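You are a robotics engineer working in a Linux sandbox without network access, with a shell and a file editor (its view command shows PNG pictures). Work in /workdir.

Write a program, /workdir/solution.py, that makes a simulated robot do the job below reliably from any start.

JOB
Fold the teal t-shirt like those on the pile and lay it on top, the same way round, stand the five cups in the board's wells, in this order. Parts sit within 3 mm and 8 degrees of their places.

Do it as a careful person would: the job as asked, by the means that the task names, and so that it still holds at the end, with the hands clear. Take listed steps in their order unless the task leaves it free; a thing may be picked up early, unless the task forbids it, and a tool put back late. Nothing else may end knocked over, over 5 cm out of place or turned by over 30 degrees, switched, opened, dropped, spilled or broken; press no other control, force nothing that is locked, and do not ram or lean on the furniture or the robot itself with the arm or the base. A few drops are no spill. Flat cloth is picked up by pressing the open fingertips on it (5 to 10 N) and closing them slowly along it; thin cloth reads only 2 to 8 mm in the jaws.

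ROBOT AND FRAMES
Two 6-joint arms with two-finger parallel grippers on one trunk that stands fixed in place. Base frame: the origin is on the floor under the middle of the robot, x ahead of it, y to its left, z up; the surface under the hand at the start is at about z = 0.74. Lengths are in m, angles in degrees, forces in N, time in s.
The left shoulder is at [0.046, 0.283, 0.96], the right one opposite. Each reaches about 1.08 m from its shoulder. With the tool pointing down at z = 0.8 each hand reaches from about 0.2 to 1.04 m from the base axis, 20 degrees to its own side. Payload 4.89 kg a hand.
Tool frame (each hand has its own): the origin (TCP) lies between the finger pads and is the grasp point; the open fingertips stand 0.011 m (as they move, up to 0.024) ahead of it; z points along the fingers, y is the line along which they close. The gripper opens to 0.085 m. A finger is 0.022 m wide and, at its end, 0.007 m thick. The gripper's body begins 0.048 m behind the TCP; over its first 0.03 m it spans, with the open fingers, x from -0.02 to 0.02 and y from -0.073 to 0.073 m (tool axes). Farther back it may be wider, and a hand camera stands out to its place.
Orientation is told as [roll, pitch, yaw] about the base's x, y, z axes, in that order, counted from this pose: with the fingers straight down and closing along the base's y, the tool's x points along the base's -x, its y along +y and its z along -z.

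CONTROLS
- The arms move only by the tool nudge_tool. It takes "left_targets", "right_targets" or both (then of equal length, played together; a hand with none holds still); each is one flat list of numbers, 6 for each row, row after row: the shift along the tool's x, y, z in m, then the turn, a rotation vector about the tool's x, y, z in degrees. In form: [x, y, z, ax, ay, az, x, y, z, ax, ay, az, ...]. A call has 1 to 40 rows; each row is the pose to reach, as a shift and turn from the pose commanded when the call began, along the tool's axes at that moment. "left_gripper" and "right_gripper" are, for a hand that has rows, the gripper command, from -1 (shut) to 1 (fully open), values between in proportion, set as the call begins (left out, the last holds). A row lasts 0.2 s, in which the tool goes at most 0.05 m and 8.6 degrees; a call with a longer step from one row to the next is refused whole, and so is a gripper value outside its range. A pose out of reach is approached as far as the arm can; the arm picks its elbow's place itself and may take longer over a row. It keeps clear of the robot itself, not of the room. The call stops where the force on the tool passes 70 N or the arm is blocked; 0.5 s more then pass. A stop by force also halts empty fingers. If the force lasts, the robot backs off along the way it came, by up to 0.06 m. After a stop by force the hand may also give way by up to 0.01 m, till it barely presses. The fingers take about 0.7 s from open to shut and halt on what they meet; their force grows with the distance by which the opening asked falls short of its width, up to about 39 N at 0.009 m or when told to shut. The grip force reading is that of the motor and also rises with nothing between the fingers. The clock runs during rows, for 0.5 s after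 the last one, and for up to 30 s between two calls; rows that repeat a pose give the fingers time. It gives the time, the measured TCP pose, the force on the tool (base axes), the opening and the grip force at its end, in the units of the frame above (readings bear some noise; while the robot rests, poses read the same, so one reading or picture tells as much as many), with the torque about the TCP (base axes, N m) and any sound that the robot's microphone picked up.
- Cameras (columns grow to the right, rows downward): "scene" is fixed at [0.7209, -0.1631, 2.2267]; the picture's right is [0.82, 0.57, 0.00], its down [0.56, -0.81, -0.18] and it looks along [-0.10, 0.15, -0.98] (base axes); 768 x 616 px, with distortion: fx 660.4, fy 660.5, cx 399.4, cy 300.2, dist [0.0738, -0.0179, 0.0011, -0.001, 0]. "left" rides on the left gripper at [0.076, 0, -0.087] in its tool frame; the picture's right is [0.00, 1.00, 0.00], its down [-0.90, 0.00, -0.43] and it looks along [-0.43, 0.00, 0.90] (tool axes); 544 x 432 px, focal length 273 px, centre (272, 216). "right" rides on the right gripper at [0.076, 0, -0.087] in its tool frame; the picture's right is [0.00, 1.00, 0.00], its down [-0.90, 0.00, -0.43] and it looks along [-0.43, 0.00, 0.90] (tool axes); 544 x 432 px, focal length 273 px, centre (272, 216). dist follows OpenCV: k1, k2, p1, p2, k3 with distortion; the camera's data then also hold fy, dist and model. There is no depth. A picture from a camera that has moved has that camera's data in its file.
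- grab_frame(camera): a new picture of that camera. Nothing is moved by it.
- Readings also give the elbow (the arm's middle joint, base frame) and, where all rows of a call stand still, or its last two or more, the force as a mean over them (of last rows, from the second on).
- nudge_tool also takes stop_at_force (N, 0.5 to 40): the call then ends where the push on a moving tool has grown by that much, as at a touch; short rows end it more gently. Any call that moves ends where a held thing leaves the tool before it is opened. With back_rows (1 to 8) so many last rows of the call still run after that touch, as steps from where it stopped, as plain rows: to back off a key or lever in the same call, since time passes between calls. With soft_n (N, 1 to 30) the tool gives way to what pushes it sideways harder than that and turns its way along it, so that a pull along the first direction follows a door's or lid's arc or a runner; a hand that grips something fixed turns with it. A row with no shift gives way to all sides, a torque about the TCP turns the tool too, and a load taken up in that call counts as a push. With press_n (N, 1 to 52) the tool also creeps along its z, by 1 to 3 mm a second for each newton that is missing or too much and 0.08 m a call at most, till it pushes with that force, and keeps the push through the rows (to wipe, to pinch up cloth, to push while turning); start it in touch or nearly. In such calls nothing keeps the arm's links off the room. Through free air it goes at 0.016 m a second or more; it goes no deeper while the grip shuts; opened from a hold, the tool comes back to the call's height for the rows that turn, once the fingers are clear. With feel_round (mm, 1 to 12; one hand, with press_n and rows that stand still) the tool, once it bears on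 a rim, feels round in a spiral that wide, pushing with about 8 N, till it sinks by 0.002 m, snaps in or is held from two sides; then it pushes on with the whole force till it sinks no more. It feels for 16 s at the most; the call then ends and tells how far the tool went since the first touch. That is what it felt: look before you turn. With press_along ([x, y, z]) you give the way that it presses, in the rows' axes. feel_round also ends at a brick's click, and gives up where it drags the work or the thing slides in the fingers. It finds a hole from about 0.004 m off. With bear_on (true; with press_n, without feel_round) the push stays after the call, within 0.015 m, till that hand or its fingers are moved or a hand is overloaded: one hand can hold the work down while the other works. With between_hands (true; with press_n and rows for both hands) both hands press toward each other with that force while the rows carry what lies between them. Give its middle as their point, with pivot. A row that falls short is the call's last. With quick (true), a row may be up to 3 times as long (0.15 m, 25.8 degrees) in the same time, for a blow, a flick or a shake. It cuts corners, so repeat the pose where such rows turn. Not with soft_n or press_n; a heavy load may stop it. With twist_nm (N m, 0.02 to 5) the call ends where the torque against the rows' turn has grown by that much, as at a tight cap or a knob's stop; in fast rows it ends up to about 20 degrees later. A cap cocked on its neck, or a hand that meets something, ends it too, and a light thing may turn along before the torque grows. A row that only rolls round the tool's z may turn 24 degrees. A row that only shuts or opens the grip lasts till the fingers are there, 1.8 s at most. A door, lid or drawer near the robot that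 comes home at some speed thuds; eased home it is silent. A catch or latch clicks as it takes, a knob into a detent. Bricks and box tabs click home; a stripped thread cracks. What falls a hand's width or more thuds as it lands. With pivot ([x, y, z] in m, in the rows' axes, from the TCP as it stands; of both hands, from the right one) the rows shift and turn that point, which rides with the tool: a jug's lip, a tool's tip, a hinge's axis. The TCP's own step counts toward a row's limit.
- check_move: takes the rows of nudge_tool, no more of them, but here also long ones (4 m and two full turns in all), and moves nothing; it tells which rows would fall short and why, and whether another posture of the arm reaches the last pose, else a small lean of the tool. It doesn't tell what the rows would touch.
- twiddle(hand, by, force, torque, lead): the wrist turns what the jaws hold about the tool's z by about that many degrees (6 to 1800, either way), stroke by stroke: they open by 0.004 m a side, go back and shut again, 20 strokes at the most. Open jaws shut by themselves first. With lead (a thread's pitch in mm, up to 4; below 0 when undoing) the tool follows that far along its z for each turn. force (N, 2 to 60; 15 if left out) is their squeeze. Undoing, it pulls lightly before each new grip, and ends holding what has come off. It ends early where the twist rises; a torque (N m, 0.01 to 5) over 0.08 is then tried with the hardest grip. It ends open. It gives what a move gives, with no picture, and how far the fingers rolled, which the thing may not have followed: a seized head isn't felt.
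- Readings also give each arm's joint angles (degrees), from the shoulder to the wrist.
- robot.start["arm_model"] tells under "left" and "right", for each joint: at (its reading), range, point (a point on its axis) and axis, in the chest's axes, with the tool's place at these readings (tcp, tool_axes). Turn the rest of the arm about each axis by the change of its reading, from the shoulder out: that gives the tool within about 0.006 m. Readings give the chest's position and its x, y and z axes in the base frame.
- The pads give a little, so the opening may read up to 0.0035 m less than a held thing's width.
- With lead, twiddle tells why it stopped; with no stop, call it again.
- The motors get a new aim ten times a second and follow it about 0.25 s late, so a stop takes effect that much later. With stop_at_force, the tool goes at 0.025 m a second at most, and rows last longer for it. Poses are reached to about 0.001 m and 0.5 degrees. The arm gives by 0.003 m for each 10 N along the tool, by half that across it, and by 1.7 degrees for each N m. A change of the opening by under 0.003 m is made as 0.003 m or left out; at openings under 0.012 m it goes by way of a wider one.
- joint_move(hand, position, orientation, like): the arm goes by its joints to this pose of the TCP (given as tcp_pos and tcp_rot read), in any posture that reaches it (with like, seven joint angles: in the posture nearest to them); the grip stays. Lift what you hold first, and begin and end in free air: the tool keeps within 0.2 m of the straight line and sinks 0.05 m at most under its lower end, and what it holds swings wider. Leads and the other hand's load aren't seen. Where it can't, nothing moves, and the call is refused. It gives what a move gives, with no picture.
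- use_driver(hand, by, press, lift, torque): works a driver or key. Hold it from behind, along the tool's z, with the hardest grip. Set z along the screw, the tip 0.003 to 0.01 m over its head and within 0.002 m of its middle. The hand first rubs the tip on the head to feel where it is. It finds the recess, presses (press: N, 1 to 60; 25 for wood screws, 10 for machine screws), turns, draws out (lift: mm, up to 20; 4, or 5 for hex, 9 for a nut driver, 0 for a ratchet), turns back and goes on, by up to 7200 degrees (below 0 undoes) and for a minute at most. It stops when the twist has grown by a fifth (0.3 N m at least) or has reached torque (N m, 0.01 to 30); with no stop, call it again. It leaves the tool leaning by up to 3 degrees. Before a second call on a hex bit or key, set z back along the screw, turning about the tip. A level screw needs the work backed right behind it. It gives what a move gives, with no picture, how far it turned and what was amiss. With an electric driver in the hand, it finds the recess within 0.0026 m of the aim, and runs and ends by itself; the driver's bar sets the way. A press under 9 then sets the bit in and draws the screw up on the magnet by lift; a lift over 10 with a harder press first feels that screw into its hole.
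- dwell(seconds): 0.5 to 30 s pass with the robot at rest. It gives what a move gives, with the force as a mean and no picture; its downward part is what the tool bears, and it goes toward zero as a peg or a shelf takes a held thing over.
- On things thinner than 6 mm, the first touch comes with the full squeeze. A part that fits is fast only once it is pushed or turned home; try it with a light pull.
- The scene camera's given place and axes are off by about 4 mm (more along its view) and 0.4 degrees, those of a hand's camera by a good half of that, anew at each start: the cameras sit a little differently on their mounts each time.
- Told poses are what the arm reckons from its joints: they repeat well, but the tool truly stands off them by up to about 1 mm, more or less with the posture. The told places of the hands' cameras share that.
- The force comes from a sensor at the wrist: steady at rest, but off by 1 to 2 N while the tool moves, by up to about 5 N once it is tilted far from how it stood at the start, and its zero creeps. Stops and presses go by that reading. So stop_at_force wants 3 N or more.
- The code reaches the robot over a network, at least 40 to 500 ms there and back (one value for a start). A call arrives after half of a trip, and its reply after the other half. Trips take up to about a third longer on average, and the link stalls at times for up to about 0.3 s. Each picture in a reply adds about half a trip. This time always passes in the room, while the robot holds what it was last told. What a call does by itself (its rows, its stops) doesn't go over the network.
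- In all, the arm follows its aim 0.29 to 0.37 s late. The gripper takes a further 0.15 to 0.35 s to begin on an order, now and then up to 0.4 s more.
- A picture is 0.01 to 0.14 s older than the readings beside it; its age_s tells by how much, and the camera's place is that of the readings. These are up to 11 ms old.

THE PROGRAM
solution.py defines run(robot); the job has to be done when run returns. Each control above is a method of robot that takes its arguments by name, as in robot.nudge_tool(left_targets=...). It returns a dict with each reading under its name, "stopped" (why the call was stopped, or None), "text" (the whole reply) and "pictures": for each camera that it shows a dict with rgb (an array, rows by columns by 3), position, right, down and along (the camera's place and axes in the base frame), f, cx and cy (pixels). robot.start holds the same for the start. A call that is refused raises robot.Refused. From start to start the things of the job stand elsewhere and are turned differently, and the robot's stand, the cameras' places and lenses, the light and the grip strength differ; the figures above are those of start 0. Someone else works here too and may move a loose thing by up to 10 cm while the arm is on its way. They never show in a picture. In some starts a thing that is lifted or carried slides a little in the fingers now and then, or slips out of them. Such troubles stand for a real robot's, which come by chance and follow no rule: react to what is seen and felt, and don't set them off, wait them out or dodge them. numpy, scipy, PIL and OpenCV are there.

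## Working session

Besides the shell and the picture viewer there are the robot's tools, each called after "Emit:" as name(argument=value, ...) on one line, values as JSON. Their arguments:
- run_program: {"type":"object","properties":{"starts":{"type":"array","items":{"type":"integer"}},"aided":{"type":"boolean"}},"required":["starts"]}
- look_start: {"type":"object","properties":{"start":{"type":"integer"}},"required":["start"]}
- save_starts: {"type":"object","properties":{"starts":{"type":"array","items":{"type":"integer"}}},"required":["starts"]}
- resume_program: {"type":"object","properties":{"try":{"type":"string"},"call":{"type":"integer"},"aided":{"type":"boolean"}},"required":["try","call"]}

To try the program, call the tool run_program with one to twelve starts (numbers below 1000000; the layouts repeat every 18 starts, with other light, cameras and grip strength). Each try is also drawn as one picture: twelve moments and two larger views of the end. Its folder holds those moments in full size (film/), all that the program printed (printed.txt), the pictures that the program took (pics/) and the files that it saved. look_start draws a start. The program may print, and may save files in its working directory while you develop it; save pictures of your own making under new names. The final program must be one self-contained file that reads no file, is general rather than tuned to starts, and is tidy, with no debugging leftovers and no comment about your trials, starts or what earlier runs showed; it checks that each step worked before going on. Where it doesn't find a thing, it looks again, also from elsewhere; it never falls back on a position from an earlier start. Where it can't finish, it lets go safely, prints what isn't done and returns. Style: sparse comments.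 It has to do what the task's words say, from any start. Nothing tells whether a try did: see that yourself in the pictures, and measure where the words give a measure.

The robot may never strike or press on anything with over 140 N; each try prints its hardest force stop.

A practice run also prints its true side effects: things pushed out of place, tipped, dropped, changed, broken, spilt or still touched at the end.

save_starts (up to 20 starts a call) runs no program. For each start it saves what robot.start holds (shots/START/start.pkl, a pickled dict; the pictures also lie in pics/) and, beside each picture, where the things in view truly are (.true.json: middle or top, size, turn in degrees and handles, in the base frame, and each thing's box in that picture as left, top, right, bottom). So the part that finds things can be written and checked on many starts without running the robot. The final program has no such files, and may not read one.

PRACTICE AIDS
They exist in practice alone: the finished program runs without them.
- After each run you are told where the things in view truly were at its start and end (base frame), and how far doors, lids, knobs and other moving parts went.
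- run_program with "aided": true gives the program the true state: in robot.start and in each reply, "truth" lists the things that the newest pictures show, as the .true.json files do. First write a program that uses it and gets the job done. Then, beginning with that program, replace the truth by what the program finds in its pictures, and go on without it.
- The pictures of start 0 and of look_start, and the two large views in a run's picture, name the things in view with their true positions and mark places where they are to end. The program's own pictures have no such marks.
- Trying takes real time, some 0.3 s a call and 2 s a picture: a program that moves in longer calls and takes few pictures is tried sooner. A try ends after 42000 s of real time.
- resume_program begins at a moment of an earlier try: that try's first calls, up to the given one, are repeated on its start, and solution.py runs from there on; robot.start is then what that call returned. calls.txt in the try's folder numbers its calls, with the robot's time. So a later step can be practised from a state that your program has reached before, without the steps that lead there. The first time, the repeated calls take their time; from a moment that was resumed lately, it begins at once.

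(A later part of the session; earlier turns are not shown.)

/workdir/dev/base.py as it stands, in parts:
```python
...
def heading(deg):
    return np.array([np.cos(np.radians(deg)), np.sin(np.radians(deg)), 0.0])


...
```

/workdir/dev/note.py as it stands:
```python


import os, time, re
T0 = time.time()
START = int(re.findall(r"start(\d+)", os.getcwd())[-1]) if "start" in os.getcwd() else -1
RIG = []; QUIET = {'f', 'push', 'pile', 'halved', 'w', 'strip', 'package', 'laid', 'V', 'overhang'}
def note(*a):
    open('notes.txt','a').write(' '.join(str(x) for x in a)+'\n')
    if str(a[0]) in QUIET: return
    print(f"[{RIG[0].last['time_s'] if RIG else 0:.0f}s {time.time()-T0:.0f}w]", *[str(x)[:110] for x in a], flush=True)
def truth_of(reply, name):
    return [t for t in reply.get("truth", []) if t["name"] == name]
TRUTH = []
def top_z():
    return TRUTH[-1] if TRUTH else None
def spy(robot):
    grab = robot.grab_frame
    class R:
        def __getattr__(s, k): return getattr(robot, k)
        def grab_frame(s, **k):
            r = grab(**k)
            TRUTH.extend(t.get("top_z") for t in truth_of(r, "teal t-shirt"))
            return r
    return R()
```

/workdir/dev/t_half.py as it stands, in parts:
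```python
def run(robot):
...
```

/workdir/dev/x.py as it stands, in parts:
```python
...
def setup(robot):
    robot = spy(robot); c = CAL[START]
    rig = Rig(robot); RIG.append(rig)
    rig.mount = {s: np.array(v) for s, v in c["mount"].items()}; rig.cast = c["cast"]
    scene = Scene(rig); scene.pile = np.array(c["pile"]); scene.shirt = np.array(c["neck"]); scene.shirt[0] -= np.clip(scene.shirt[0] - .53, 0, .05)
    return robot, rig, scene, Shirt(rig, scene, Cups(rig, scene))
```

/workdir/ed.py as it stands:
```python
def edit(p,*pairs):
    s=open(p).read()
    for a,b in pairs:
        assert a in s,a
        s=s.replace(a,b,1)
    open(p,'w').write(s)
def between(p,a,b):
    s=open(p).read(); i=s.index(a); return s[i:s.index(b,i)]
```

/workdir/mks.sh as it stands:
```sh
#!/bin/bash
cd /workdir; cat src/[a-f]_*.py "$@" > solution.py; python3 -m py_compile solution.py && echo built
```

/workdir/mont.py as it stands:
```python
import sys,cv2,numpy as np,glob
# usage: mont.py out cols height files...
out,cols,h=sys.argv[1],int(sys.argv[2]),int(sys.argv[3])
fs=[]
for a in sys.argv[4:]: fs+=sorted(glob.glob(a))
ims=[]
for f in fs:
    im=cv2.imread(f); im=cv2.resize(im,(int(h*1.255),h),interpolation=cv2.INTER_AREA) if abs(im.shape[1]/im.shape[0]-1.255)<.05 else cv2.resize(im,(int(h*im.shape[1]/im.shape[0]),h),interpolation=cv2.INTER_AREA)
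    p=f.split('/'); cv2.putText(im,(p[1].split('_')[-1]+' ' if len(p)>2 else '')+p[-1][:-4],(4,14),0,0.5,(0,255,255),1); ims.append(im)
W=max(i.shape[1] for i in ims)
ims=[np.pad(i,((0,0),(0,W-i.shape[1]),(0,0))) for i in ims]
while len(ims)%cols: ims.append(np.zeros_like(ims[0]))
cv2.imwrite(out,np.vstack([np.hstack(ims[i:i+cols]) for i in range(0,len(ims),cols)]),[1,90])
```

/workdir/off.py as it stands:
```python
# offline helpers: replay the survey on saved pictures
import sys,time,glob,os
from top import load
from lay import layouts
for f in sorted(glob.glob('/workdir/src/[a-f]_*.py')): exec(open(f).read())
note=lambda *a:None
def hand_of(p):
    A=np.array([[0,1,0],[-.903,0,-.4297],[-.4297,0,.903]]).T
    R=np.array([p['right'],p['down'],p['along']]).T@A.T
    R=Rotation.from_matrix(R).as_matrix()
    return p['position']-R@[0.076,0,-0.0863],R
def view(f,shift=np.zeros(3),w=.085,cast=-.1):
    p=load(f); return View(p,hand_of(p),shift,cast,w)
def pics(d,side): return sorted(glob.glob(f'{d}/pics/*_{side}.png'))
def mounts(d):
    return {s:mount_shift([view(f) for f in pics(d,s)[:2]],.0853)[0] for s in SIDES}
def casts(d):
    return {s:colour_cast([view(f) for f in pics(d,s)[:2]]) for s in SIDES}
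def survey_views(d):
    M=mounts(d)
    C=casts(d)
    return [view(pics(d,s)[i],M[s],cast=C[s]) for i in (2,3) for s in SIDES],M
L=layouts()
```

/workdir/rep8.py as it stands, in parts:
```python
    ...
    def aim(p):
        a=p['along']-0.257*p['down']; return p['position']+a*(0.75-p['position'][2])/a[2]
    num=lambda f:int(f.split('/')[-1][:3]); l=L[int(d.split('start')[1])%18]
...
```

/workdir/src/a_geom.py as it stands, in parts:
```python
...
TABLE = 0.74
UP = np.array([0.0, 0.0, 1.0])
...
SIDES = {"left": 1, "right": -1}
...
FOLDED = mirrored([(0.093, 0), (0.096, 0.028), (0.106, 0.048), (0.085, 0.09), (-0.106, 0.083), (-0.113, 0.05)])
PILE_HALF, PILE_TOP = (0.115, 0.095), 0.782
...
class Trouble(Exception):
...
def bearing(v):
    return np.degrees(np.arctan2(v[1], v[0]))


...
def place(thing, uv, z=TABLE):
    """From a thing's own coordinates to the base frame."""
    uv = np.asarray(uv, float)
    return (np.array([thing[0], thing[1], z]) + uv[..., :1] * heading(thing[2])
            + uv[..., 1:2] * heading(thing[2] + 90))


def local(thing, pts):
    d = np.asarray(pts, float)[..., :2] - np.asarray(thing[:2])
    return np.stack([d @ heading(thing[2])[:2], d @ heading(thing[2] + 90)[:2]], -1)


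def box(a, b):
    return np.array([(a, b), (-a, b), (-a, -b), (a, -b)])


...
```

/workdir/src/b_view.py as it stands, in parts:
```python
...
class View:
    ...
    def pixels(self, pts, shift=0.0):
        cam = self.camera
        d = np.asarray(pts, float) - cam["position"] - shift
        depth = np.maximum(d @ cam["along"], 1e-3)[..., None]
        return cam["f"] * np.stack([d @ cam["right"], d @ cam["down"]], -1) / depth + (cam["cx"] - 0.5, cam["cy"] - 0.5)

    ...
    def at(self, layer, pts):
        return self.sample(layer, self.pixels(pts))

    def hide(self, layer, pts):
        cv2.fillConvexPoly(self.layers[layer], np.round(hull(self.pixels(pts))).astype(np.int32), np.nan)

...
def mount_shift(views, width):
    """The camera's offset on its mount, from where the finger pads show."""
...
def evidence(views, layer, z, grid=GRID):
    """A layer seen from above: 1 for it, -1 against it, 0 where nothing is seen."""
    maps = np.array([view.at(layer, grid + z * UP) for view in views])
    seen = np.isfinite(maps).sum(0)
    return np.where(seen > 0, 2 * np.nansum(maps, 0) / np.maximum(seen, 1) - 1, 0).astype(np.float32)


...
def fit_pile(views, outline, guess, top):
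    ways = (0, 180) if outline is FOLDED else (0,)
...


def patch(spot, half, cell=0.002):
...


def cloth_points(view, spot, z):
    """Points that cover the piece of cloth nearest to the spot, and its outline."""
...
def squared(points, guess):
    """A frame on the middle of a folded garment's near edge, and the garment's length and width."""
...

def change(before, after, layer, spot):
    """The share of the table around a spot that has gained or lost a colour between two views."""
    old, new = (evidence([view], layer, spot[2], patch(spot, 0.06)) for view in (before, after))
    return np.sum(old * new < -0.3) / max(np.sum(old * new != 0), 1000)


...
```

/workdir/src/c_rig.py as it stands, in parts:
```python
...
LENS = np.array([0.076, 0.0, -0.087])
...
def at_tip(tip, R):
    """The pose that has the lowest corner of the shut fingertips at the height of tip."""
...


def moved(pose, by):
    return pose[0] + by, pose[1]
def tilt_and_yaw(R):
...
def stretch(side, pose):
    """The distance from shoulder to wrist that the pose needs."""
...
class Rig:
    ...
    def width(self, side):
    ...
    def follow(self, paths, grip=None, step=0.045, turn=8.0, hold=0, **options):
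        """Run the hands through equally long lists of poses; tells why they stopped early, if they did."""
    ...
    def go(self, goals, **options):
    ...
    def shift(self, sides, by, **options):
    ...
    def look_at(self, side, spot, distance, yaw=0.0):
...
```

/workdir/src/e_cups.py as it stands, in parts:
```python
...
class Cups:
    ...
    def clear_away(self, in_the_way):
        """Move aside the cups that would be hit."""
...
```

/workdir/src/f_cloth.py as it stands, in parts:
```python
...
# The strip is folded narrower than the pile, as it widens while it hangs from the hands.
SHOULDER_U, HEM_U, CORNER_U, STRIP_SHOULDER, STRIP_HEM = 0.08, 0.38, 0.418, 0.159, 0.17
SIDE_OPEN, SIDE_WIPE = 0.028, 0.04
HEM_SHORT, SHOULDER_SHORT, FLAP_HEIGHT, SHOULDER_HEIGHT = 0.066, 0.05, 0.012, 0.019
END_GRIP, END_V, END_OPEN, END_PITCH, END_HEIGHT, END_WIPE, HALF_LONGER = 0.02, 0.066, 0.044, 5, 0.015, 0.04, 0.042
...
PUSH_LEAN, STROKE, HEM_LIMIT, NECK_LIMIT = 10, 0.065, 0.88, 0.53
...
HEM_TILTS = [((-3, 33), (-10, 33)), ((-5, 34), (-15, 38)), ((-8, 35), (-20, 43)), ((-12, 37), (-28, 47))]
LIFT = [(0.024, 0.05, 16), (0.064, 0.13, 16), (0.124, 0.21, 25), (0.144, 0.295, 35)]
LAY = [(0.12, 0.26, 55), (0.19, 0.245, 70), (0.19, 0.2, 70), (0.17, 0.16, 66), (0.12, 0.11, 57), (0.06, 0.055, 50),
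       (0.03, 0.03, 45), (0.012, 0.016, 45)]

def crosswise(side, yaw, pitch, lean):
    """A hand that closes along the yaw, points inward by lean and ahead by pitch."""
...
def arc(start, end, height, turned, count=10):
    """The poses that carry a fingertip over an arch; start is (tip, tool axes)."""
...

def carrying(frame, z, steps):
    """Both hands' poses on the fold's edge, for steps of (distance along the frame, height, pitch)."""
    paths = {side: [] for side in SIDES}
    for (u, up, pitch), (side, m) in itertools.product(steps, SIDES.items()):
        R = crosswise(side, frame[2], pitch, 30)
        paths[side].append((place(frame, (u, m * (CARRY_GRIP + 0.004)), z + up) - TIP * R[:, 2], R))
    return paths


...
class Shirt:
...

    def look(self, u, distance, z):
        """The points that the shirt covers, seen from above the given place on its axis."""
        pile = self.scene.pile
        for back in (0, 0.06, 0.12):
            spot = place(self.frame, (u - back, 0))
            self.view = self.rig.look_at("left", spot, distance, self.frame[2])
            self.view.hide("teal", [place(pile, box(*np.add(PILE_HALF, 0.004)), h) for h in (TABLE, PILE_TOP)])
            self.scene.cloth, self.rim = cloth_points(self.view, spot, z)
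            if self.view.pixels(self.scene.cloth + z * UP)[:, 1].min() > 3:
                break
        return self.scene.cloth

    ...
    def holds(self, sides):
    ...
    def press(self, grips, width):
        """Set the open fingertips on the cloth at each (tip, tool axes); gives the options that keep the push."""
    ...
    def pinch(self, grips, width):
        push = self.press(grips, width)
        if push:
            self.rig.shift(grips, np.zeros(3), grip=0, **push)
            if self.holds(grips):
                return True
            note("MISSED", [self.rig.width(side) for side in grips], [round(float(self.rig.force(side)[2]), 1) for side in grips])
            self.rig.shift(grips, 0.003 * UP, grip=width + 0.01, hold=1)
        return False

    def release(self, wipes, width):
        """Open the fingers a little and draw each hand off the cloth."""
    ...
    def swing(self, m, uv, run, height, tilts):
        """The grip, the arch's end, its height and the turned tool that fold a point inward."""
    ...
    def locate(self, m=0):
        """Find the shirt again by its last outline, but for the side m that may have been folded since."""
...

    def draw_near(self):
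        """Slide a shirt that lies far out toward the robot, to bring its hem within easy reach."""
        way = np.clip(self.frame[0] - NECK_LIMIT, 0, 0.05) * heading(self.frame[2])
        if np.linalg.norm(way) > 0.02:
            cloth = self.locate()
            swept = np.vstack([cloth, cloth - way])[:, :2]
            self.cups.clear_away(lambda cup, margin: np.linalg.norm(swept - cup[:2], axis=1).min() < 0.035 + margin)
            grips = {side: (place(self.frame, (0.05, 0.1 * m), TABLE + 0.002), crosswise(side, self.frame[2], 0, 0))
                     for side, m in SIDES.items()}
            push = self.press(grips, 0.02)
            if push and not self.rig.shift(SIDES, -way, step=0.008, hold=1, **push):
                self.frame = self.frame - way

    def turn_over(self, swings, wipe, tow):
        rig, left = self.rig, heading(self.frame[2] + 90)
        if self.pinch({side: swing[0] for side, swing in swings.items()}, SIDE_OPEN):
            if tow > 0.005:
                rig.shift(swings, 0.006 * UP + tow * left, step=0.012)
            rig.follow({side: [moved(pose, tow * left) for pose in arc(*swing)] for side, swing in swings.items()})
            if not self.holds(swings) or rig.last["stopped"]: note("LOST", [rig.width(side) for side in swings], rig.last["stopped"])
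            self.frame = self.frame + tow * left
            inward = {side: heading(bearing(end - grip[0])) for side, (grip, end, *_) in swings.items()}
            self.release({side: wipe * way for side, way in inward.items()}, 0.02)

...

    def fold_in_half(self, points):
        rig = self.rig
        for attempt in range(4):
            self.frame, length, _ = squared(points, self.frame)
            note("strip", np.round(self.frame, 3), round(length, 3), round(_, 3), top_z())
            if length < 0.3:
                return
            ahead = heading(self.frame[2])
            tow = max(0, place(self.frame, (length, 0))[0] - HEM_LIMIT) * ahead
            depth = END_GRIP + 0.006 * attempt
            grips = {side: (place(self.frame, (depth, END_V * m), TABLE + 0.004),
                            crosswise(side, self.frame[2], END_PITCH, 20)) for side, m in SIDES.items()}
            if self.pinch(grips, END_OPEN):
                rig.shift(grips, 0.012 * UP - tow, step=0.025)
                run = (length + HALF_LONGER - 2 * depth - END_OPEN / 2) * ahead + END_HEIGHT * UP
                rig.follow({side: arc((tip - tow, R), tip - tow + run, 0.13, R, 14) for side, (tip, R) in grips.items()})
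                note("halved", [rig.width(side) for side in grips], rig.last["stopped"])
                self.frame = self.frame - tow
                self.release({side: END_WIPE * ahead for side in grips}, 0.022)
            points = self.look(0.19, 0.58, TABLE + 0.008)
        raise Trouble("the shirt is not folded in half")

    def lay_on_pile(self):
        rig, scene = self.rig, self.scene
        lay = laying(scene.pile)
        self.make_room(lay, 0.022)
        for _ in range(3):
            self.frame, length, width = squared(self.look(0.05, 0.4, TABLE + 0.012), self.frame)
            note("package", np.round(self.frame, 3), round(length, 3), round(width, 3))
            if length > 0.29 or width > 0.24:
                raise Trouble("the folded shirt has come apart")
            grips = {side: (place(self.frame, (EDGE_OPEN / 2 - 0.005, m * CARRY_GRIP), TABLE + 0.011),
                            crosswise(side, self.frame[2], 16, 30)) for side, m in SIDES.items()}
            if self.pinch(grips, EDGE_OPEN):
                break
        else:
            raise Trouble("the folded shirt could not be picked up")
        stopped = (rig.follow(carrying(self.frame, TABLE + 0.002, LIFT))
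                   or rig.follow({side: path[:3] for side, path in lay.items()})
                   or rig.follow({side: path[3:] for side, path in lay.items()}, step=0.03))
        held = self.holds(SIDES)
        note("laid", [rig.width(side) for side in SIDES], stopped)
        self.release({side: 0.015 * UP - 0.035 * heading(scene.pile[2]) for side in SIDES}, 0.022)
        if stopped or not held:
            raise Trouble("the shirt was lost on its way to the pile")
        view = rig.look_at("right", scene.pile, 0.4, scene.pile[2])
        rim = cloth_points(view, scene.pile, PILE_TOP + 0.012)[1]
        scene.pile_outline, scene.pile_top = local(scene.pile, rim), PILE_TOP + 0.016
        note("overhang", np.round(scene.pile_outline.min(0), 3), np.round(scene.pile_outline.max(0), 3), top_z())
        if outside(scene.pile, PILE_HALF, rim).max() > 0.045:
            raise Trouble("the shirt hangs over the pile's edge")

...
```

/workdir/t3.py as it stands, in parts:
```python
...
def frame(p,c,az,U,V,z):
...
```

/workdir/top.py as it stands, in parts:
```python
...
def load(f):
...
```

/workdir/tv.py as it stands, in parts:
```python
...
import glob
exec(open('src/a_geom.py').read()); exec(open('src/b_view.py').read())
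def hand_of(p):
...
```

```bash
cd /workdir; cat > rep9.py <<'E'
# stack outline after laying, in the frame of the pile as seen before (own fit), drawn + numbers
from off import *
cells=[]; S=.0012; R=[]
for d in sys.argv[1:]:
    M=mounts(d); C=casts(d); num=lambda f:int(f.split('/')[-1][:3])
    P=[(f,load(f)) for f in pics(d,'right')]
    k=[i for i,(f,p) in enumerate(P) if abs(hand_of(p)[0][2]-.8515)<.003 and abs(np.hypot(*tilt_and_yaw(hand_of(p)[1])[:2])-33.6)<1.5 and abs(tilt_and_yaw(hand_of(p)[1])[2]-94)<25]
    if not k: continue
    def aim(p):
        a=p['along']-0.257*p['down']; return p['position']+a*(0.74-p['position'][2])/a[2]
    f,p=[(f,p) for f,p in P[:k[-1]] if 1.02<hand_of(p)[0][2]<1.06 and num(f)>12 and abs(np.linalg.norm(aim(p)-p['position'])-.4)<.012][-1]
    v=view(f,M['right'],cast=C['right']); g=np.array([*aim(p)[:2],tilt_and_yaw(hand_of(p)[1])[2]])
    pile,s=fit_pile([v],FOLDED,g,PILE_TOP)
    f,p=P[k[-1]+1]; v=view(f,M['right'],cast=C['right']); pts,rim=cloth_points(v,pile,.788); uv=local(pile,rim)
    e=1000*np.array([-uv[:,0].min()-.1145,uv[:,0].max()-.1145,uv[:,1].max()-.0945,-uv[:,1].min()-.0945]); R.append(e)
    US=np.arange(.145,-.145,-S); VS=np.arange(.13,-.13,-S)
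    px=v.pixels(place(pile,np.stack(np.meshgrid(US,VS,indexing='ij'),-1),.788)).astype(np.float32)
    im=cv2.remap(p['rgb'][...,::-1].copy(),px[...,0],px[...,1],cv2.INTER_CUBIC)
    q=im.astype(float); m=(q[...,1]>q[...,2]*1.2); im=np.clip(q*125/np.median(q[...,1][m]),0,255).astype(np.uint8)
    b=box(.1145,.0945); cv2.polylines(im,[np.stack([(.13-b[:,1])/S,(.145-b[:,0])/S],1).astype(np.int32)],1,(0,0,255),1)
    cv2.putText(im,d.split('start')[-1]+' '+' '.join(f'{x:.0f}' for x in e),(4,14),0,.5,(255,0,0),1); cells.append(im)
print('near far left right (mm beyond the pile)',np.mean(R,0).round(1),np.std(R,0).round(1),np.abs(R).max(0).round())
while len(cells)%8: cells.append(cells[0]*0)
cv2.imwrite('v/m.jpg',np.vstack([np.hstack(cells[i:i+8]) for i in range(0,len(cells),8)]),[1,88])
E
python3 rep9.py runs/054_* runs/053_* runs/052_*
```

```text
Traceback (most recent call last):
  File "/workdir/rep9.py", line 14, in <module>
    f,p=P[k[-1]+1]; v=view(f,M['right'],cast=C['right']); pts,rim=cloth_points(v,pile,.788); uv=local(pile,rim)
        ~^^^^^^^^^
IndexError: list index out of range
```

View /workdir/v/m.jpg

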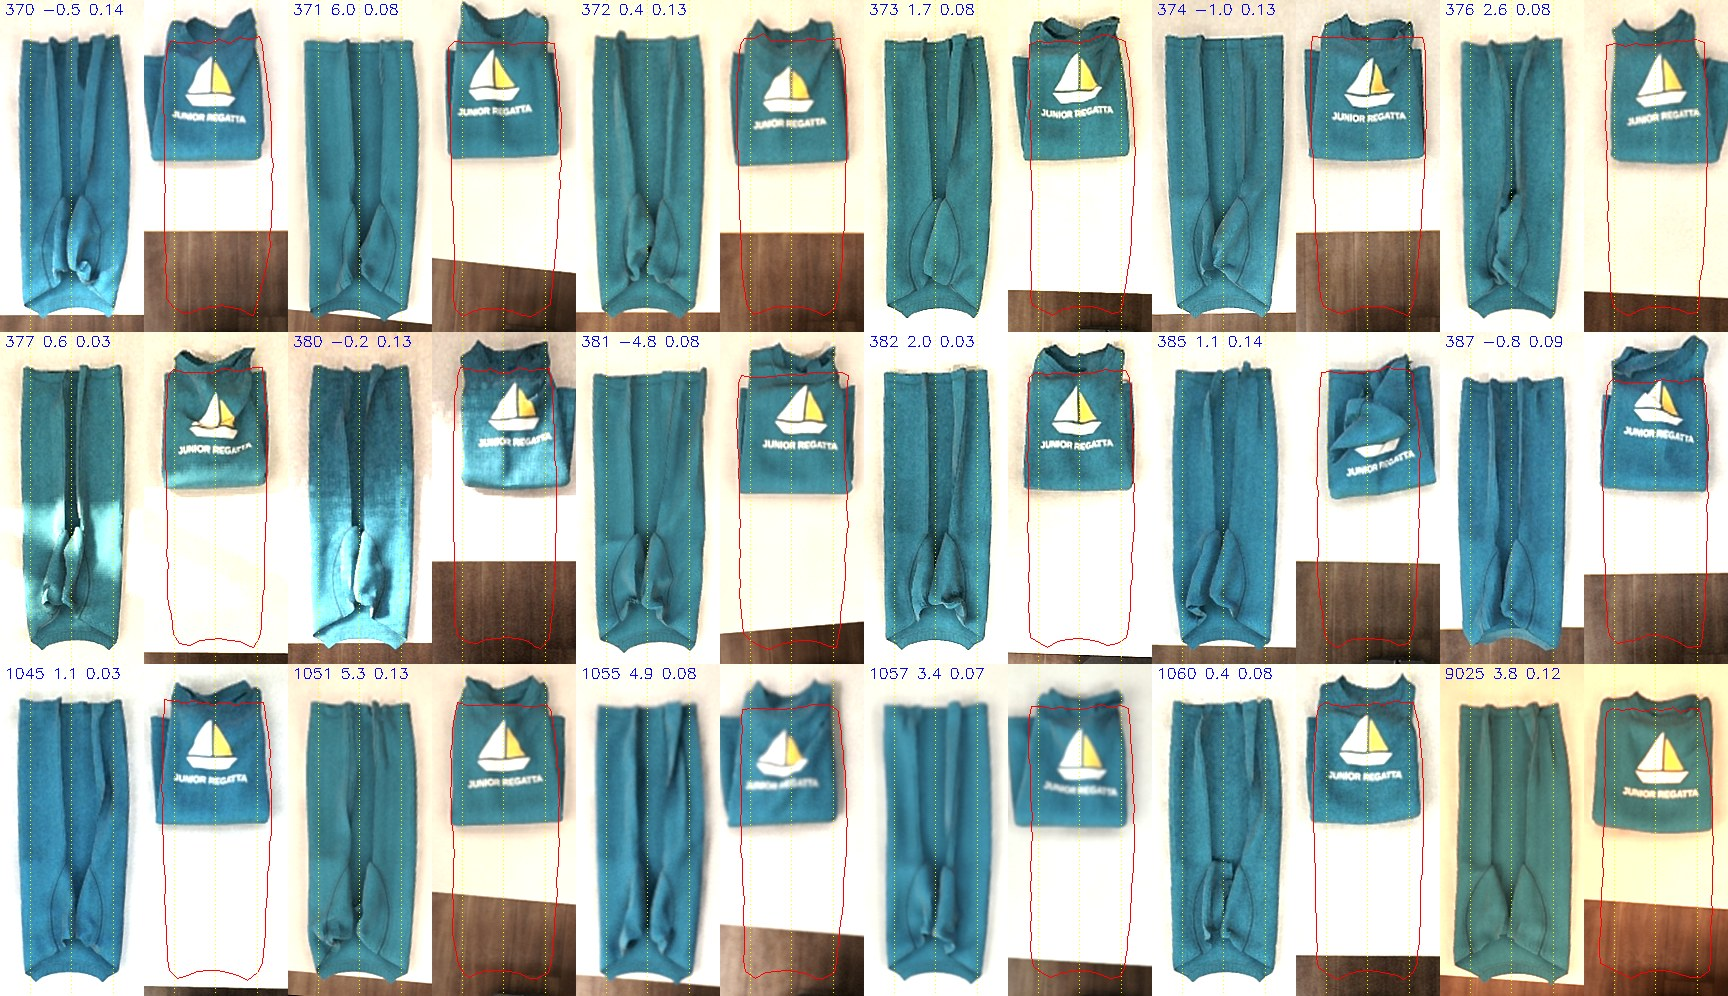

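```bash
cd /workdir && sed -i 's/    if not k: continue/    if not k or k[-1]+1>=len(P): print("skip",d); continue/' rep9.py && python3 rep9.py runs/054_* runs/053_* runs/052_*
```

```text
skip runs/054_start387
skip runs/052_start1045
skip runs/052_start1047
skip runs/052_start1048
skip runs/052_start1049
skip runs/052_start1060
skip runs/052_start1061
near far left right (mm beyond the pile) [ 6.4 -5.3  4.5  7.1] [2.5 7.  5.1 7.7] [12. 18. 13. 22.]
```

View /workdir/v/m.jpg

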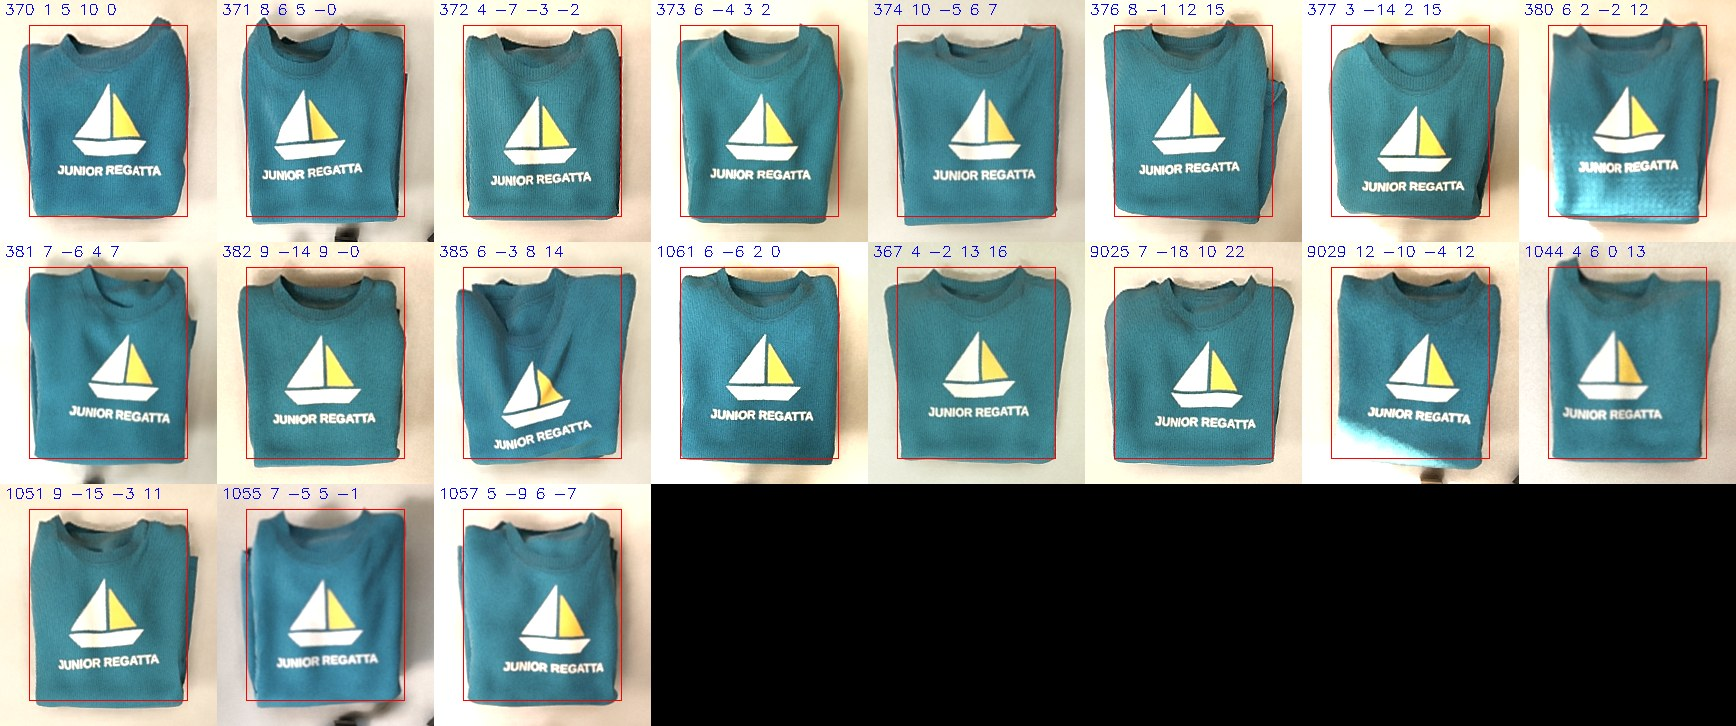

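```bash
cd /workdir && python3 - <<'E'
from ed import edit
edit('src/b_view.py',("def change(before",'''def front_edge(view, spot):
    """Where the floor ends and the table begins, to either side of a spot."""
    grid = patch(spot, 0.16)[:100, np.r_[:25, -25:0]]
    return grid[np.percentile(evidence([view], "wood", TABLE, grid), 40, axis=1) > 0, 0, 0].max(initial=0)


def change(before'''))
E
cat > t41.py <<'E'
from off import *
for d in sorted(glob.glob('runs/0[345]*'))[int(sys.argv[1])::2]:
    n=int(d.split('start')[1]); l=L[n%18]
    if l['neck'][0]<.55 or len(pics(d,'left'))<14 or not pics(d,'left')[0].endswith('000_left.png'): continue
    P=[(f,load(f)) for f in pics(d,'left')[:24]]; sh=mount_shift([view(f) for f in pics(d,'left')[:2]],.0853)[0]; C=casts(d)
    def aim(p):
        a=p['along']-0.257*p['down']; return p['position']+a*(0.75-p['position'][2])/a[2]
    out=[]
    for f,p in P[4:]:
        if not(.6>np.linalg.norm(aim(p)-p['position'])>.555): continue
        v=view(f,sh,cast=C['left']); c=aim(p); pts,rim=cloth_points(v,c,TABLE+.004)
        if pts[:,0].min()>.65: break
        e=front_edge(v,c-(.19,0,0)); out.append(int(1000*(pts[:,0].min()+.018-l['neck'][0])))
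    print(n%18,n,l['neck'][0],'edge',int(1000*(e-l['neck'][0])),out)
E
(python3 t41.py 0 > /tmp/a0 & python3 t41.py 1 > /tmp/a1; wait); cat /tmp/a0 /tmp/a1 | sort -n
```

```text
2 1010 0.631 edge -60 [4, -44, -46, -48, -47, -46]
2 308 0.631 edge -61 [5, -43, -44, -45, -45, -45]
2 326 0.631 edge -58 [7, -42, -44, -41, -42, -40]
2 362 0.631 edge -59 [5, -43, -45, -45, -48, -47]
2 380 0.631 edge -56 [5, -42, -43, -45, -47, -46]
6 1014 0.581 edge -56 [5, -43, -43, -44, -46, -43, -44]
7 1051 0.631 edge -58 [7, -41, -45, -44, -44, -44]
7 313 0.631 edge -54 [8, -40, -40, -39, -40, -32]
7 313 0.631 edge -54 [9, -39, -40, -38, -41, -40]
7 331 0.631 edge -59 [5, -43, -45, -44, -45, -43]
7 331 0.631 edge -60 [4, -43, -45, -43, -47, -47, -47, -48]
7 331 0.631 edge -60 [4, -43, -45, -44, -46, -46, -44]
7 349 0.631 edge -58 [7, -42, -43, -42, -42, -40]
7 367 0.631 edge -57 [5, -43, -44, -43, -44, -46, -43]
7 367 0.631 edge -57 [5, -44, -45, -43, -43, -37]
7 385 0.631 edge -56 [6, -41, -43, -43, -45, -41, -38]
7 9025 0.631 edge -60 [5, -45, -45, -46, -48, -46, -42]
8 1016 0.581 edge -60 [5, -42, -43, -42, -44, -44, -44]
9 387 0.631 edge -631 [4, -43, -44, -47, -46, -46, -45, -71]
10 1018 0.631 edge -58 [5, -44, -43, -44, -45, -44, -44]
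10 334 0.631 edge -58 [5, -42, -44, -44, -45, -42]
10 334 0.631 edge -59 [4, -43, -44, -43, -44, -41]
10 370 0.631 edge -57 [6, -43, -44, -45, -40, -39]
11 1055 0.581 edge -581 [8, -41, -42, -41, -42, -38]
11 335 0.581 edge -57 [5, -44, -44, -44, -45, -41]
11 335 0.581 edge -59 [4, -44, -45, -45, -44, -41]
11 353 0.581 edge -57 [7, -41, -41, -43, -43, -43, -39]
11 371 0.581 edge -581 [7, -42, -43, -45, -48, -43]
11 9029 0.581 edge -59 [8, -45, -46, -48, -48, -47]
12 1020 0.631 edge -60 [4, -45, -47, -47, -46, -42]
12 300 0.631 edge -60 [4, -46, -45, -46, -47, -45, -44]
12 318 0.631 edge -54 [9, -39, -40, -41, -40, -38]
12 318 0.631 edge -55 [10, -39, -40, -38, -38, -37]
12 318 0.631 edge -55 [9, -39, -39, -39, -40, -37]
12 354 0.631 edge -58 [6, -43, -43, -43, -46, -40]
12 372 0.631 edge -61 [5, -45, -45, -46, -49, -45]
14 1022 0.631 edge -59 [3, -45, -46, -48, -46, -50, -48, -47]
14 1040 0.631 edge -58 [8, -40, -43, -43, -38, -34]
14 320 0.631 edge -56 [7, -43, -42, -43, -42, -38]
14 320 0.631 edge -58 [5, -43, -44, -42, -40, -38]
14 356 0.631 edge -57 [8, -40, -42, -42, -36, -33]
14 374 0.631 edge -59 [3, -43, -47, -45, -45, -43]
15 1023 0.581 edge -59 [7, -42, -43, -43, -44, -42, -43]
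15 357 0.581 edge -58 [5, -43, -44, -43, -43, -40]
```

```bash
cd /workdir && cat > t42.py <<'E'
from off import *
class S(Shirt):
    def __init__(s,fr): s.frame=np.array(fr)
for k in (2,7,9,12,14,11):
  for way in (.05,.04,.035):
    fr=(L[k]['neck'][0]-way+.003,L[k]['neck'][1],0); out=[]
    for m in (1,-1):
      for dy in ((0,) if m>0 else (0.01,.06)):
        s=S(np.add(fr,(0,dy,0))); hand=list(SIDES)[::m][0]
        for i,t in enumerate(HEM_TILTS):
            grip,end,_,turned=s.swing(m,(CORNER_U,.1665-.017),2*(.1665-.085)-HEM_SHORT,FLAP_HEIGHT,t)
            st=max(stretch(hand,p) for p in [moved(at_tip(*grip),.075*UP),at_tip(end-(0,SIDE_WIPE*m,0),turned)])
            if st<=.8: break
        out.append((i,round(float(st),3)))
    print(k,way,out)
E
python3 t42.py; python3 - <<'E'
import subprocess
from off import *
fs=[]
for d,k in (('runs/054_start387',13),('runs/052_start1055',12),('runs/054_start371',12)):
    c=[f for f in pics(d,'left')[4:20] if load(f)['position'][2]>1.28]; fs+=c[-3:-1] if '387' in d else c[-2:-1]
subprocess.run(['python3','mont.py','v/m.jpg','4','330']+fs)
E
```

```text
2 0.05 [(0, 0.792), (0, 0.797), (2, 0.791)]
2 0.04 [(1, 0.786), (1, 0.791), (3, 0.792)]
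2 0.035 [(1, 0.791), (1, 0.795), (3, 0.796)]
7 0.05 [(0, 0.754), (3, 0.806), (3, 0.832)]
7 0.04 [(0, 0.763), (3, 0.815), (3, 0.841)]
7 0.035 [(0, 0.768), (3, 0.82), (3, 0.845)]
9 0.05 [(0, 0.792), (0, 0.797), (2, 0.791)]
9 0.04 [(1, 0.786), (1, 0.791), (3, 0.792)]
9 0.035 [(1, 0.791), (1, 0.795), (3, 0.796)]
12 0.05 [(0, 0.772), (2, 0.791), (3, 0.806)]
12 0.04 [(0, 0.781), (3, 0.792), (3, 0.815)]
12 0.035 [(0, 0.786), (3, 0.796), (3, 0.82)]
14 0.05 [(1, 0.8), (0, 0.776), (0, 0.797)]
14 0.04 [(2, 0.796), (0, 0.785), (1, 0.791)]
14 0.035 [(3, 0.792), (0, 0.79), (1, 0.795)]
11 0.05 [(0, 0.69), (3, 0.79), (3, 0.819)]
11 0.04 [(0, 0.699), (3, 0.798), (3, 0.827)]
11 0.035 [(0, 0.704), (3, 0.802), (3, 0.831)]
```

View /workdir/v/m.jpg

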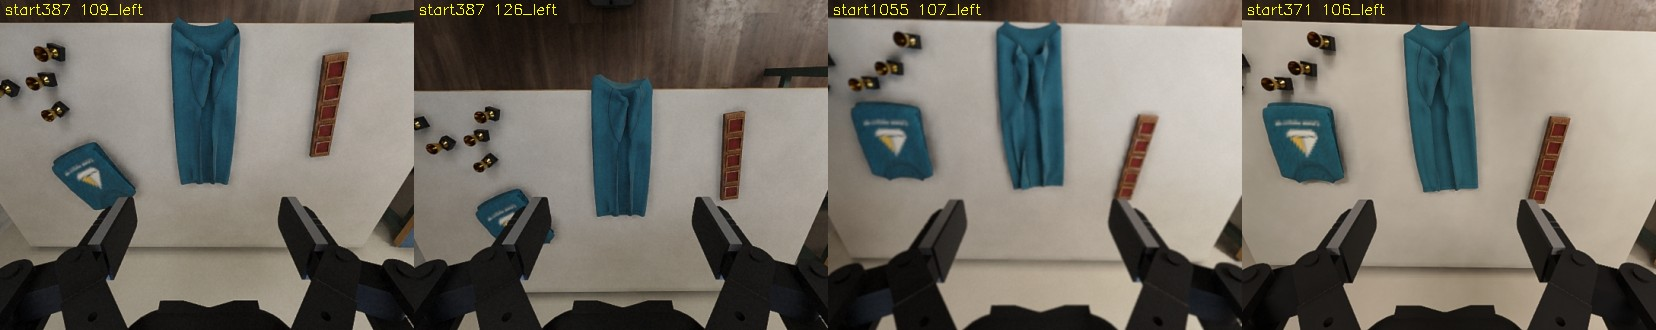

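```bash
cd /workdir && python3 - <<'E'
from ed import edit
import re
edit('src/b_view.py',('''    """Where the floor ends and the table begins, to either side of a spot."""
    grid = patch(spot, 0.16)[:100, np.r_[:25, -25:0]]
    return grid[np.percentile(evidence([view], "wood", TABLE, grid), 40, axis=1) > 0, 0, 0].max(initial=0)
''','''    """Where the floor ends and the table begins, to either side of a spot; 0 if that is out of sight."""
    grid = patch(spot, 0.16)[40:110, np.r_[:25, -25:0]] + TABLE * UP
    floor = view.at("dark", grid) + 3 * view.at("red", grid)
    drop = np.median(np.nan_to_num(floor[:-4] - floor[4:]), 1)
    return grid[drop.argmax() + 2, 0, 0] if drop.max() > 0.5 else 0


def side_edge(view, frame, u, m):
    """How far out from a frame's axis the cloth's edge lies, on the side m."""
    vs = np.arange(0.035, 0.135, 0.002)
    uv = np.stack(np.meshgrid(u + np.arange(-0.02, 0.02, 0.002), m * vs), -1)
    teal = view.at("teal", place(frame, uv, TABLE + 0.004))
    drop = np.median(np.nan_to_num(teal[:-4] - teal[4:]), 1)
    return np.median(vs[2:-2][drop > 0.8 * drop.max()]) if drop.max() > 0.4 else np.nan
'''))
s=open('src/f_cloth.py').read()
a=s.index('    def draw_near'); b=s.index('    def turn_over')
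s=s[:a]+'''    def slide(self, way, v, lean):
        """Slide the shirt by pressing on its shoulders."""
        grips = {side: (place(self.frame, (0.05, v * m), TABLE + 0.002), crosswise(side, self.frame[2], 0, lean))
                 for side, m in SIDES.items()}
        push = self.press(grips, 0.02)
        if push and not self.rig.shift(SIDES, way, step=0.008, hold=1, **push):
            self.frame = self.frame + way

    def draw_near(self):
        """Slide a shirt that lies far out toward the robot, to bring its hem within easy reach."""
        way = -np.clip(self.frame[0] - NECK_LIMIT, 0, 0.05) * heading(self.frame[2])
        if np.linalg.norm(way) > 0.02:
            cloth = self.locate()
            swept = np.vstack([cloth, cloth + way])[:, :2]
            self.cups.clear_away(lambda cup, margin: np.linalg.norm(swept - cup[:2], axis=1).min() < 0.035 + margin)
            self.slide(way, 0.1, 0)

'''+s[b:]
a=s.index('    def fold_in_half'); b=s.index('    def lay_on_pile')
s=s[:a]+'''    def hem_skew(self, length):
        """By how much the held strip has swung off its axis, in degrees."""
        u = length - 0.07
        left, right = (side_edge(self.without_pile(self.rig.look(side, holding=True)), self.frame, u, m)
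                       for side, m in SIDES.items())
        note("hem", round(left, 3), round(right, 3))
        return bearing((u, (left - right) / 2)) if 0.14 < left + right < 0.2 else 0

    def bring_over(self, length, depth):
        """Carry the pinched shoulders over the hem, or back again if one of them is lost."""
        rig, ahead = self.rig, heading(self.frame[2])
        tow = max(0, place(self.frame, (length, 0))[0] - HEM_LIMIT) * ahead
        pinched = {side: moved(rig.aim[side], 0.006 * UP) for side in SIDES}
        rig.shift(SIDES, 0.012 * UP - tow, step=0.025)
        self.frame = self.frame - tow

        def arches(skew, part):
            middle = place(self.frame + (0, 0, skew), (length + HALF_LONGER - depth - END_OPEN / 2, 0))
            ends = shoulders((*middle[:2], self.frame[2] + 2 * skew), 0)
            return {side: arc(grip, ends[side][0] + END_HEIGHT * UP, 0.13, ends[side][1], 14)[part]
                    for side, grip in shoulders(self.frame, depth).items()}

        if rig.follow(arches(0, slice(10))) or not self.holds(SIDES):
            note("LOST", [rig.width(side) for side in SIDES], rig.last["stopped"])
            rig.go(pinched, step=0.025)
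            self.frame = self.frame + tow
            return self.release({side: -END_WIPE * ahead for side in SIDES}, 0.022)
        rig.follow(arches(self.hem_skew(length), slice(10, None)))
        note("halved", [rig.width(side) for side in SIDES], rig.last["stopped"])
        self.release({side: END_WIPE * ahead for side in SIDES}, 0.022)

    def fold_in_half(self, points):
        depth = END_GRIP
        for _ in range(7):
            self.frame, length, _ = squared(points, self.frame)
            if length < 0.3:
                return
            # The near fingertips need the table under them.
            margin = self.frame[0] - front_edge(self.view, self.frame)
            note("strip", np.round(self.frame, 3), round(length, 3), round(_, 3), round(margin, 3), top_z())
            if margin < 0.012:
                self.slide((0.028 - margin) * heading(self.frame[2]), END_V, 20)
            elif self.pinch(shoulders(self.frame, depth), END_OPEN):
                self.bring_over(length, depth)
            else:
                depth += 0.006
            points = self.look(0.19, 0.58, TABLE + 0.004)
        raise Trouble("the shirt is not folded in half")

'''+s[b:]
open('src/f_cloth.py','w').write(s)
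edit('src/f_cloth.py',
('''    def look(self, u, distance, z):''','''    def without_pile(self, view):
        view.hide("teal", [place(self.scene.pile, box(*np.add(PILE_HALF, 0.004)), h) for h in (TABLE, PILE_TOP)])
        return view

    def look(self, u, distance, z):'''),
('''        pile = self.scene.pile
        for back in''','''        for back in'''),
('''            self.view = self.rig.look_at("left", spot, distance, self.frame[2])
            self.view.hide("teal", [place(pile, box(*np.add(PILE_HALF, 0.004)), h) for h in (TABLE, PILE_TOP)])
''','''            self.view = self.without_pile(self.rig.look_at("left", spot, distance, self.frame[2]))
'''),
('''def carrying(''','''def shoulders(frame, u):
    """Both hands' grips on the end of the strip."""
    return {side: (place(frame, (u, END_V * m), TABLE + 0.004), crosswise(side, frame[2], END_PITCH, 20))
            for side, m in SIDES.items()}


def carrying('''),
('''            self.rig.shift(grips, np.zeros(3), grip=0, **push)
            if self.holds(grips):
''','''            if not self.rig.shift(grips, np.zeros(3), grip=0, **push) and self.holds(grips):
'''),
("(0.06, 0.055, 50),\n       (0.03, 0.03, 45), (0.012, 0.016, 45)]","(0.063, 0.055, 50),\n       (0.033, 0.03, 45), (0.015, 0.016, 45)]"))
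E
(python3 t41.py 0 > /tmp/a0 & python3 t41.py 1 > /tmp/a1; wait); cat /tmp/a0 /tmp/a1 | sort -n | awk '{printf "%s ",$5}'
cat > dev/t_half.py <<'E'
def run(robot):
    robot, rig, scene, shirt = setup(robot)
    QUIET.clear()
    p, R = rig.aim["left"]; a = R @ (-0.19, 0, 0.98); c = p + R @ LENS; c = c + a * (TABLE - c[2]) / a[2]
    shirt.frame = np.array([c[0] - 0.19, c[1], 0])
    shirt.fold_in_half(shirt.look(0.19, 0.58, TABLE + 0.004))
E
./mks.sh dev/note.py dev/x.py dev/t_half.py
```

```text
-56 -57 -54 -57 -54 -54 -56 -52 -52 -56 -56 -57 -54 -55 -55 -52 -58 -54 -631 -56 -56 -57 -55 -54 -55 -57 -53 -55 -57 -58 -56 -51 -51 -52 -56 -57 -57 -54 -54 -54 -53 -55 -55 -56 built
```

Emit:
resume_program(try="054_start385", call=99, aided=true)

```text
start 385: the program ran to its end; ended at 213 s after 30 calls; force stops 0; side effects: none; picture: runs/058_start385/film.png
truly, at the start (base frame, m): teal t-shirt middle [0.834, 0.1, 0.742], its own corners (two of the hem, then the upper outer ends) [[1.066, 0.266, 0.742], [1.065, -0.067, 0.742], [0.719, -0.153, 0.743], [0.719, 0.352, 0.743]], the middle of its top edge [0.631, 0.1, 0.742], 100% lying open; prize board middle [0.853, 0.529, 0.75], turned 69.0 degrees; prize cup middle [0.701, -0.217, 0.771], turned -168.0 degrees; prize cup middle [0.623, -0.328, 0.771], turned -61.0 degrees; prize cup middle [0.726, -0.307, 0.771], turned -147.0 degrees; prize cup middle [0.68, -0.151, 0.771], turned 133.0 degrees; prize cup middle [0.646, -0.216, 0.771], turned -173.0 degrees; folded teal t-shirt middle [0.928, -0.238, 0.771], turned -89.0 degrees; folded teal t-shirt middle [0.923, -0.244, 0.75], turned -91.0 degrees
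truly, at the end (base frame, m): teal t-shirt middle [0.799, 0.094, 0.755], its own corners (two of the hem, then the upper outer ends) [[0.878, 0.11, 0.752], [0.88, 0.07, 0.754], [0.85, 0.082, 0.772], [0.841, 0.106, 0.762]], the middle of its top edge [0.874, 0.089, 0.772], 24% lying open; prize board middle [0.853, 0.529, 0.75], turned 69.0 degrees; prize cup middle [0.701, -0.217, 0.771], turned -168.0 degrees; prize cup middle [0.623, -0.328, 0.771], turned -61.0 degrees; prize cup middle [0.726, -0.307, 0.771], turned -147.0 degrees; prize cup middle [0.685, -0.375, 0.771], turned 133.0 degrees; prize cup middle [0.646, -0.216, 0.771], turned -173.0 degrees
[173s 1w] strip [0.579 0.105 0.965] 0.436 0.167 0.002 0.78
[186s 62w] strip [0.596 0.105 0.958] 0.42 0.168 0.018 0.78
[202s 230w] hem 0.065 0.102
[205s 266w] halved [0.0029, 0.0036] None
```

```bash
cd /workdir; python3 mont.py v/m.jpg 4 330 $(ls runs/058_start385/pics/*_{left,right}.png | sort | tail -8)
```

```text
(no output)
```

View /workdir/v/m.jpg

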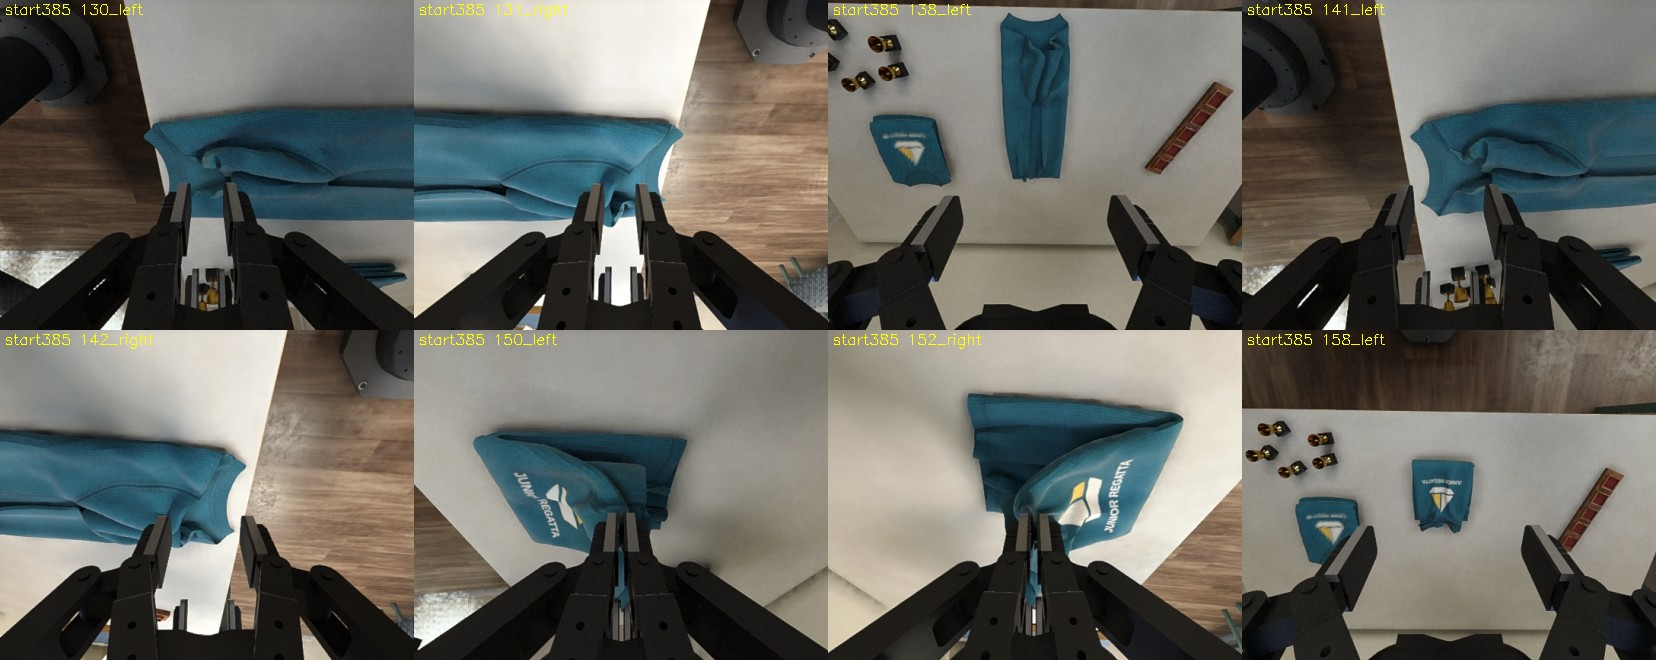

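```bash
cd /workdir && grep -h '^strip' runs/0{49,52}*/notes.txt | sed 's/.*\]//' | awk '$1>.3{printf "%s ",$1}'; python3 - <<'E'
from ed import edit
edit('src/f_cloth.py',("    def hem_skew(self, length):","    def hem_skew(self):"),("u = length - 0.07","u = STRIP_LENGTH - 0.07"),
("    def bring_over(self, length, depth):","    def bring_over(self, depth):"),
("place(self.frame, (length, 0))[0] - HEM_LIMIT","place(self.frame, (STRIP_LENGTH, 0))[0] - HEM_LIMIT"),
("(length + HALF_LONGER - depth","(STRIP_LENGTH + HALF_LONGER - depth"),("self.hem_skew(length)","self.hem_skew()"),("self.bring_over(length, depth)","self.bring_over(depth)"),
("SHOULDER_U, HEM_U, CORNER_U, STRIP_SHOULDER, STRIP_HEM = 0.08, 0.38, 0.418, 0.159, 0.17\n","STRIP_SHOULDER, STRIP_HEM, STRIP_LENGTH = 0.162, 0.17, 0.439\nSHOULDER_U, HEM_U, CORNER_U = 0.08, 0.38, 0.418\n"))
E
cat > dev/t_half.py <<'E'
def run(robot):
    robot, rig, scene, shirt = setup(robot)
    QUIET.clear()
    p, R = rig.aim["left"]; a = R @ (-0.19, 0, 0.98); c = p + R @ LENS; c = c + a * (TABLE - c[2]) / a[2]
    shirt.frame = np.array([c[0] - 0.19, c[1], 0])
    follow = rig.follow; done = []
    def follow2(paths, **k):
        if len(paths.get("left", ())) == 10 and not done:
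            done.append(1)
            follow({s: p[:3] for s, p in paths.items()}); rig.grip(["left"], .03)
            follow({s: p[3:7] for s, p in paths.items()}); rig.grip(["left"], 0)
            return follow({s: p[7:] for s, p in paths.items()})
        return follow(paths, **k)
    rig.follow = follow2
    shirt.fold_in_half(shirt.look(0.19, 0.58, TABLE + 0.004))
E
./mks.sh dev/note.py dev/x.py dev/t_half.py
```

```text
0.435 0.43 0.437 0.434 0.427 0.431 0.435 0.431 0.427 0.438 0.437 0.434 0.437 0.432 0.432 0.432 0.437 built
```

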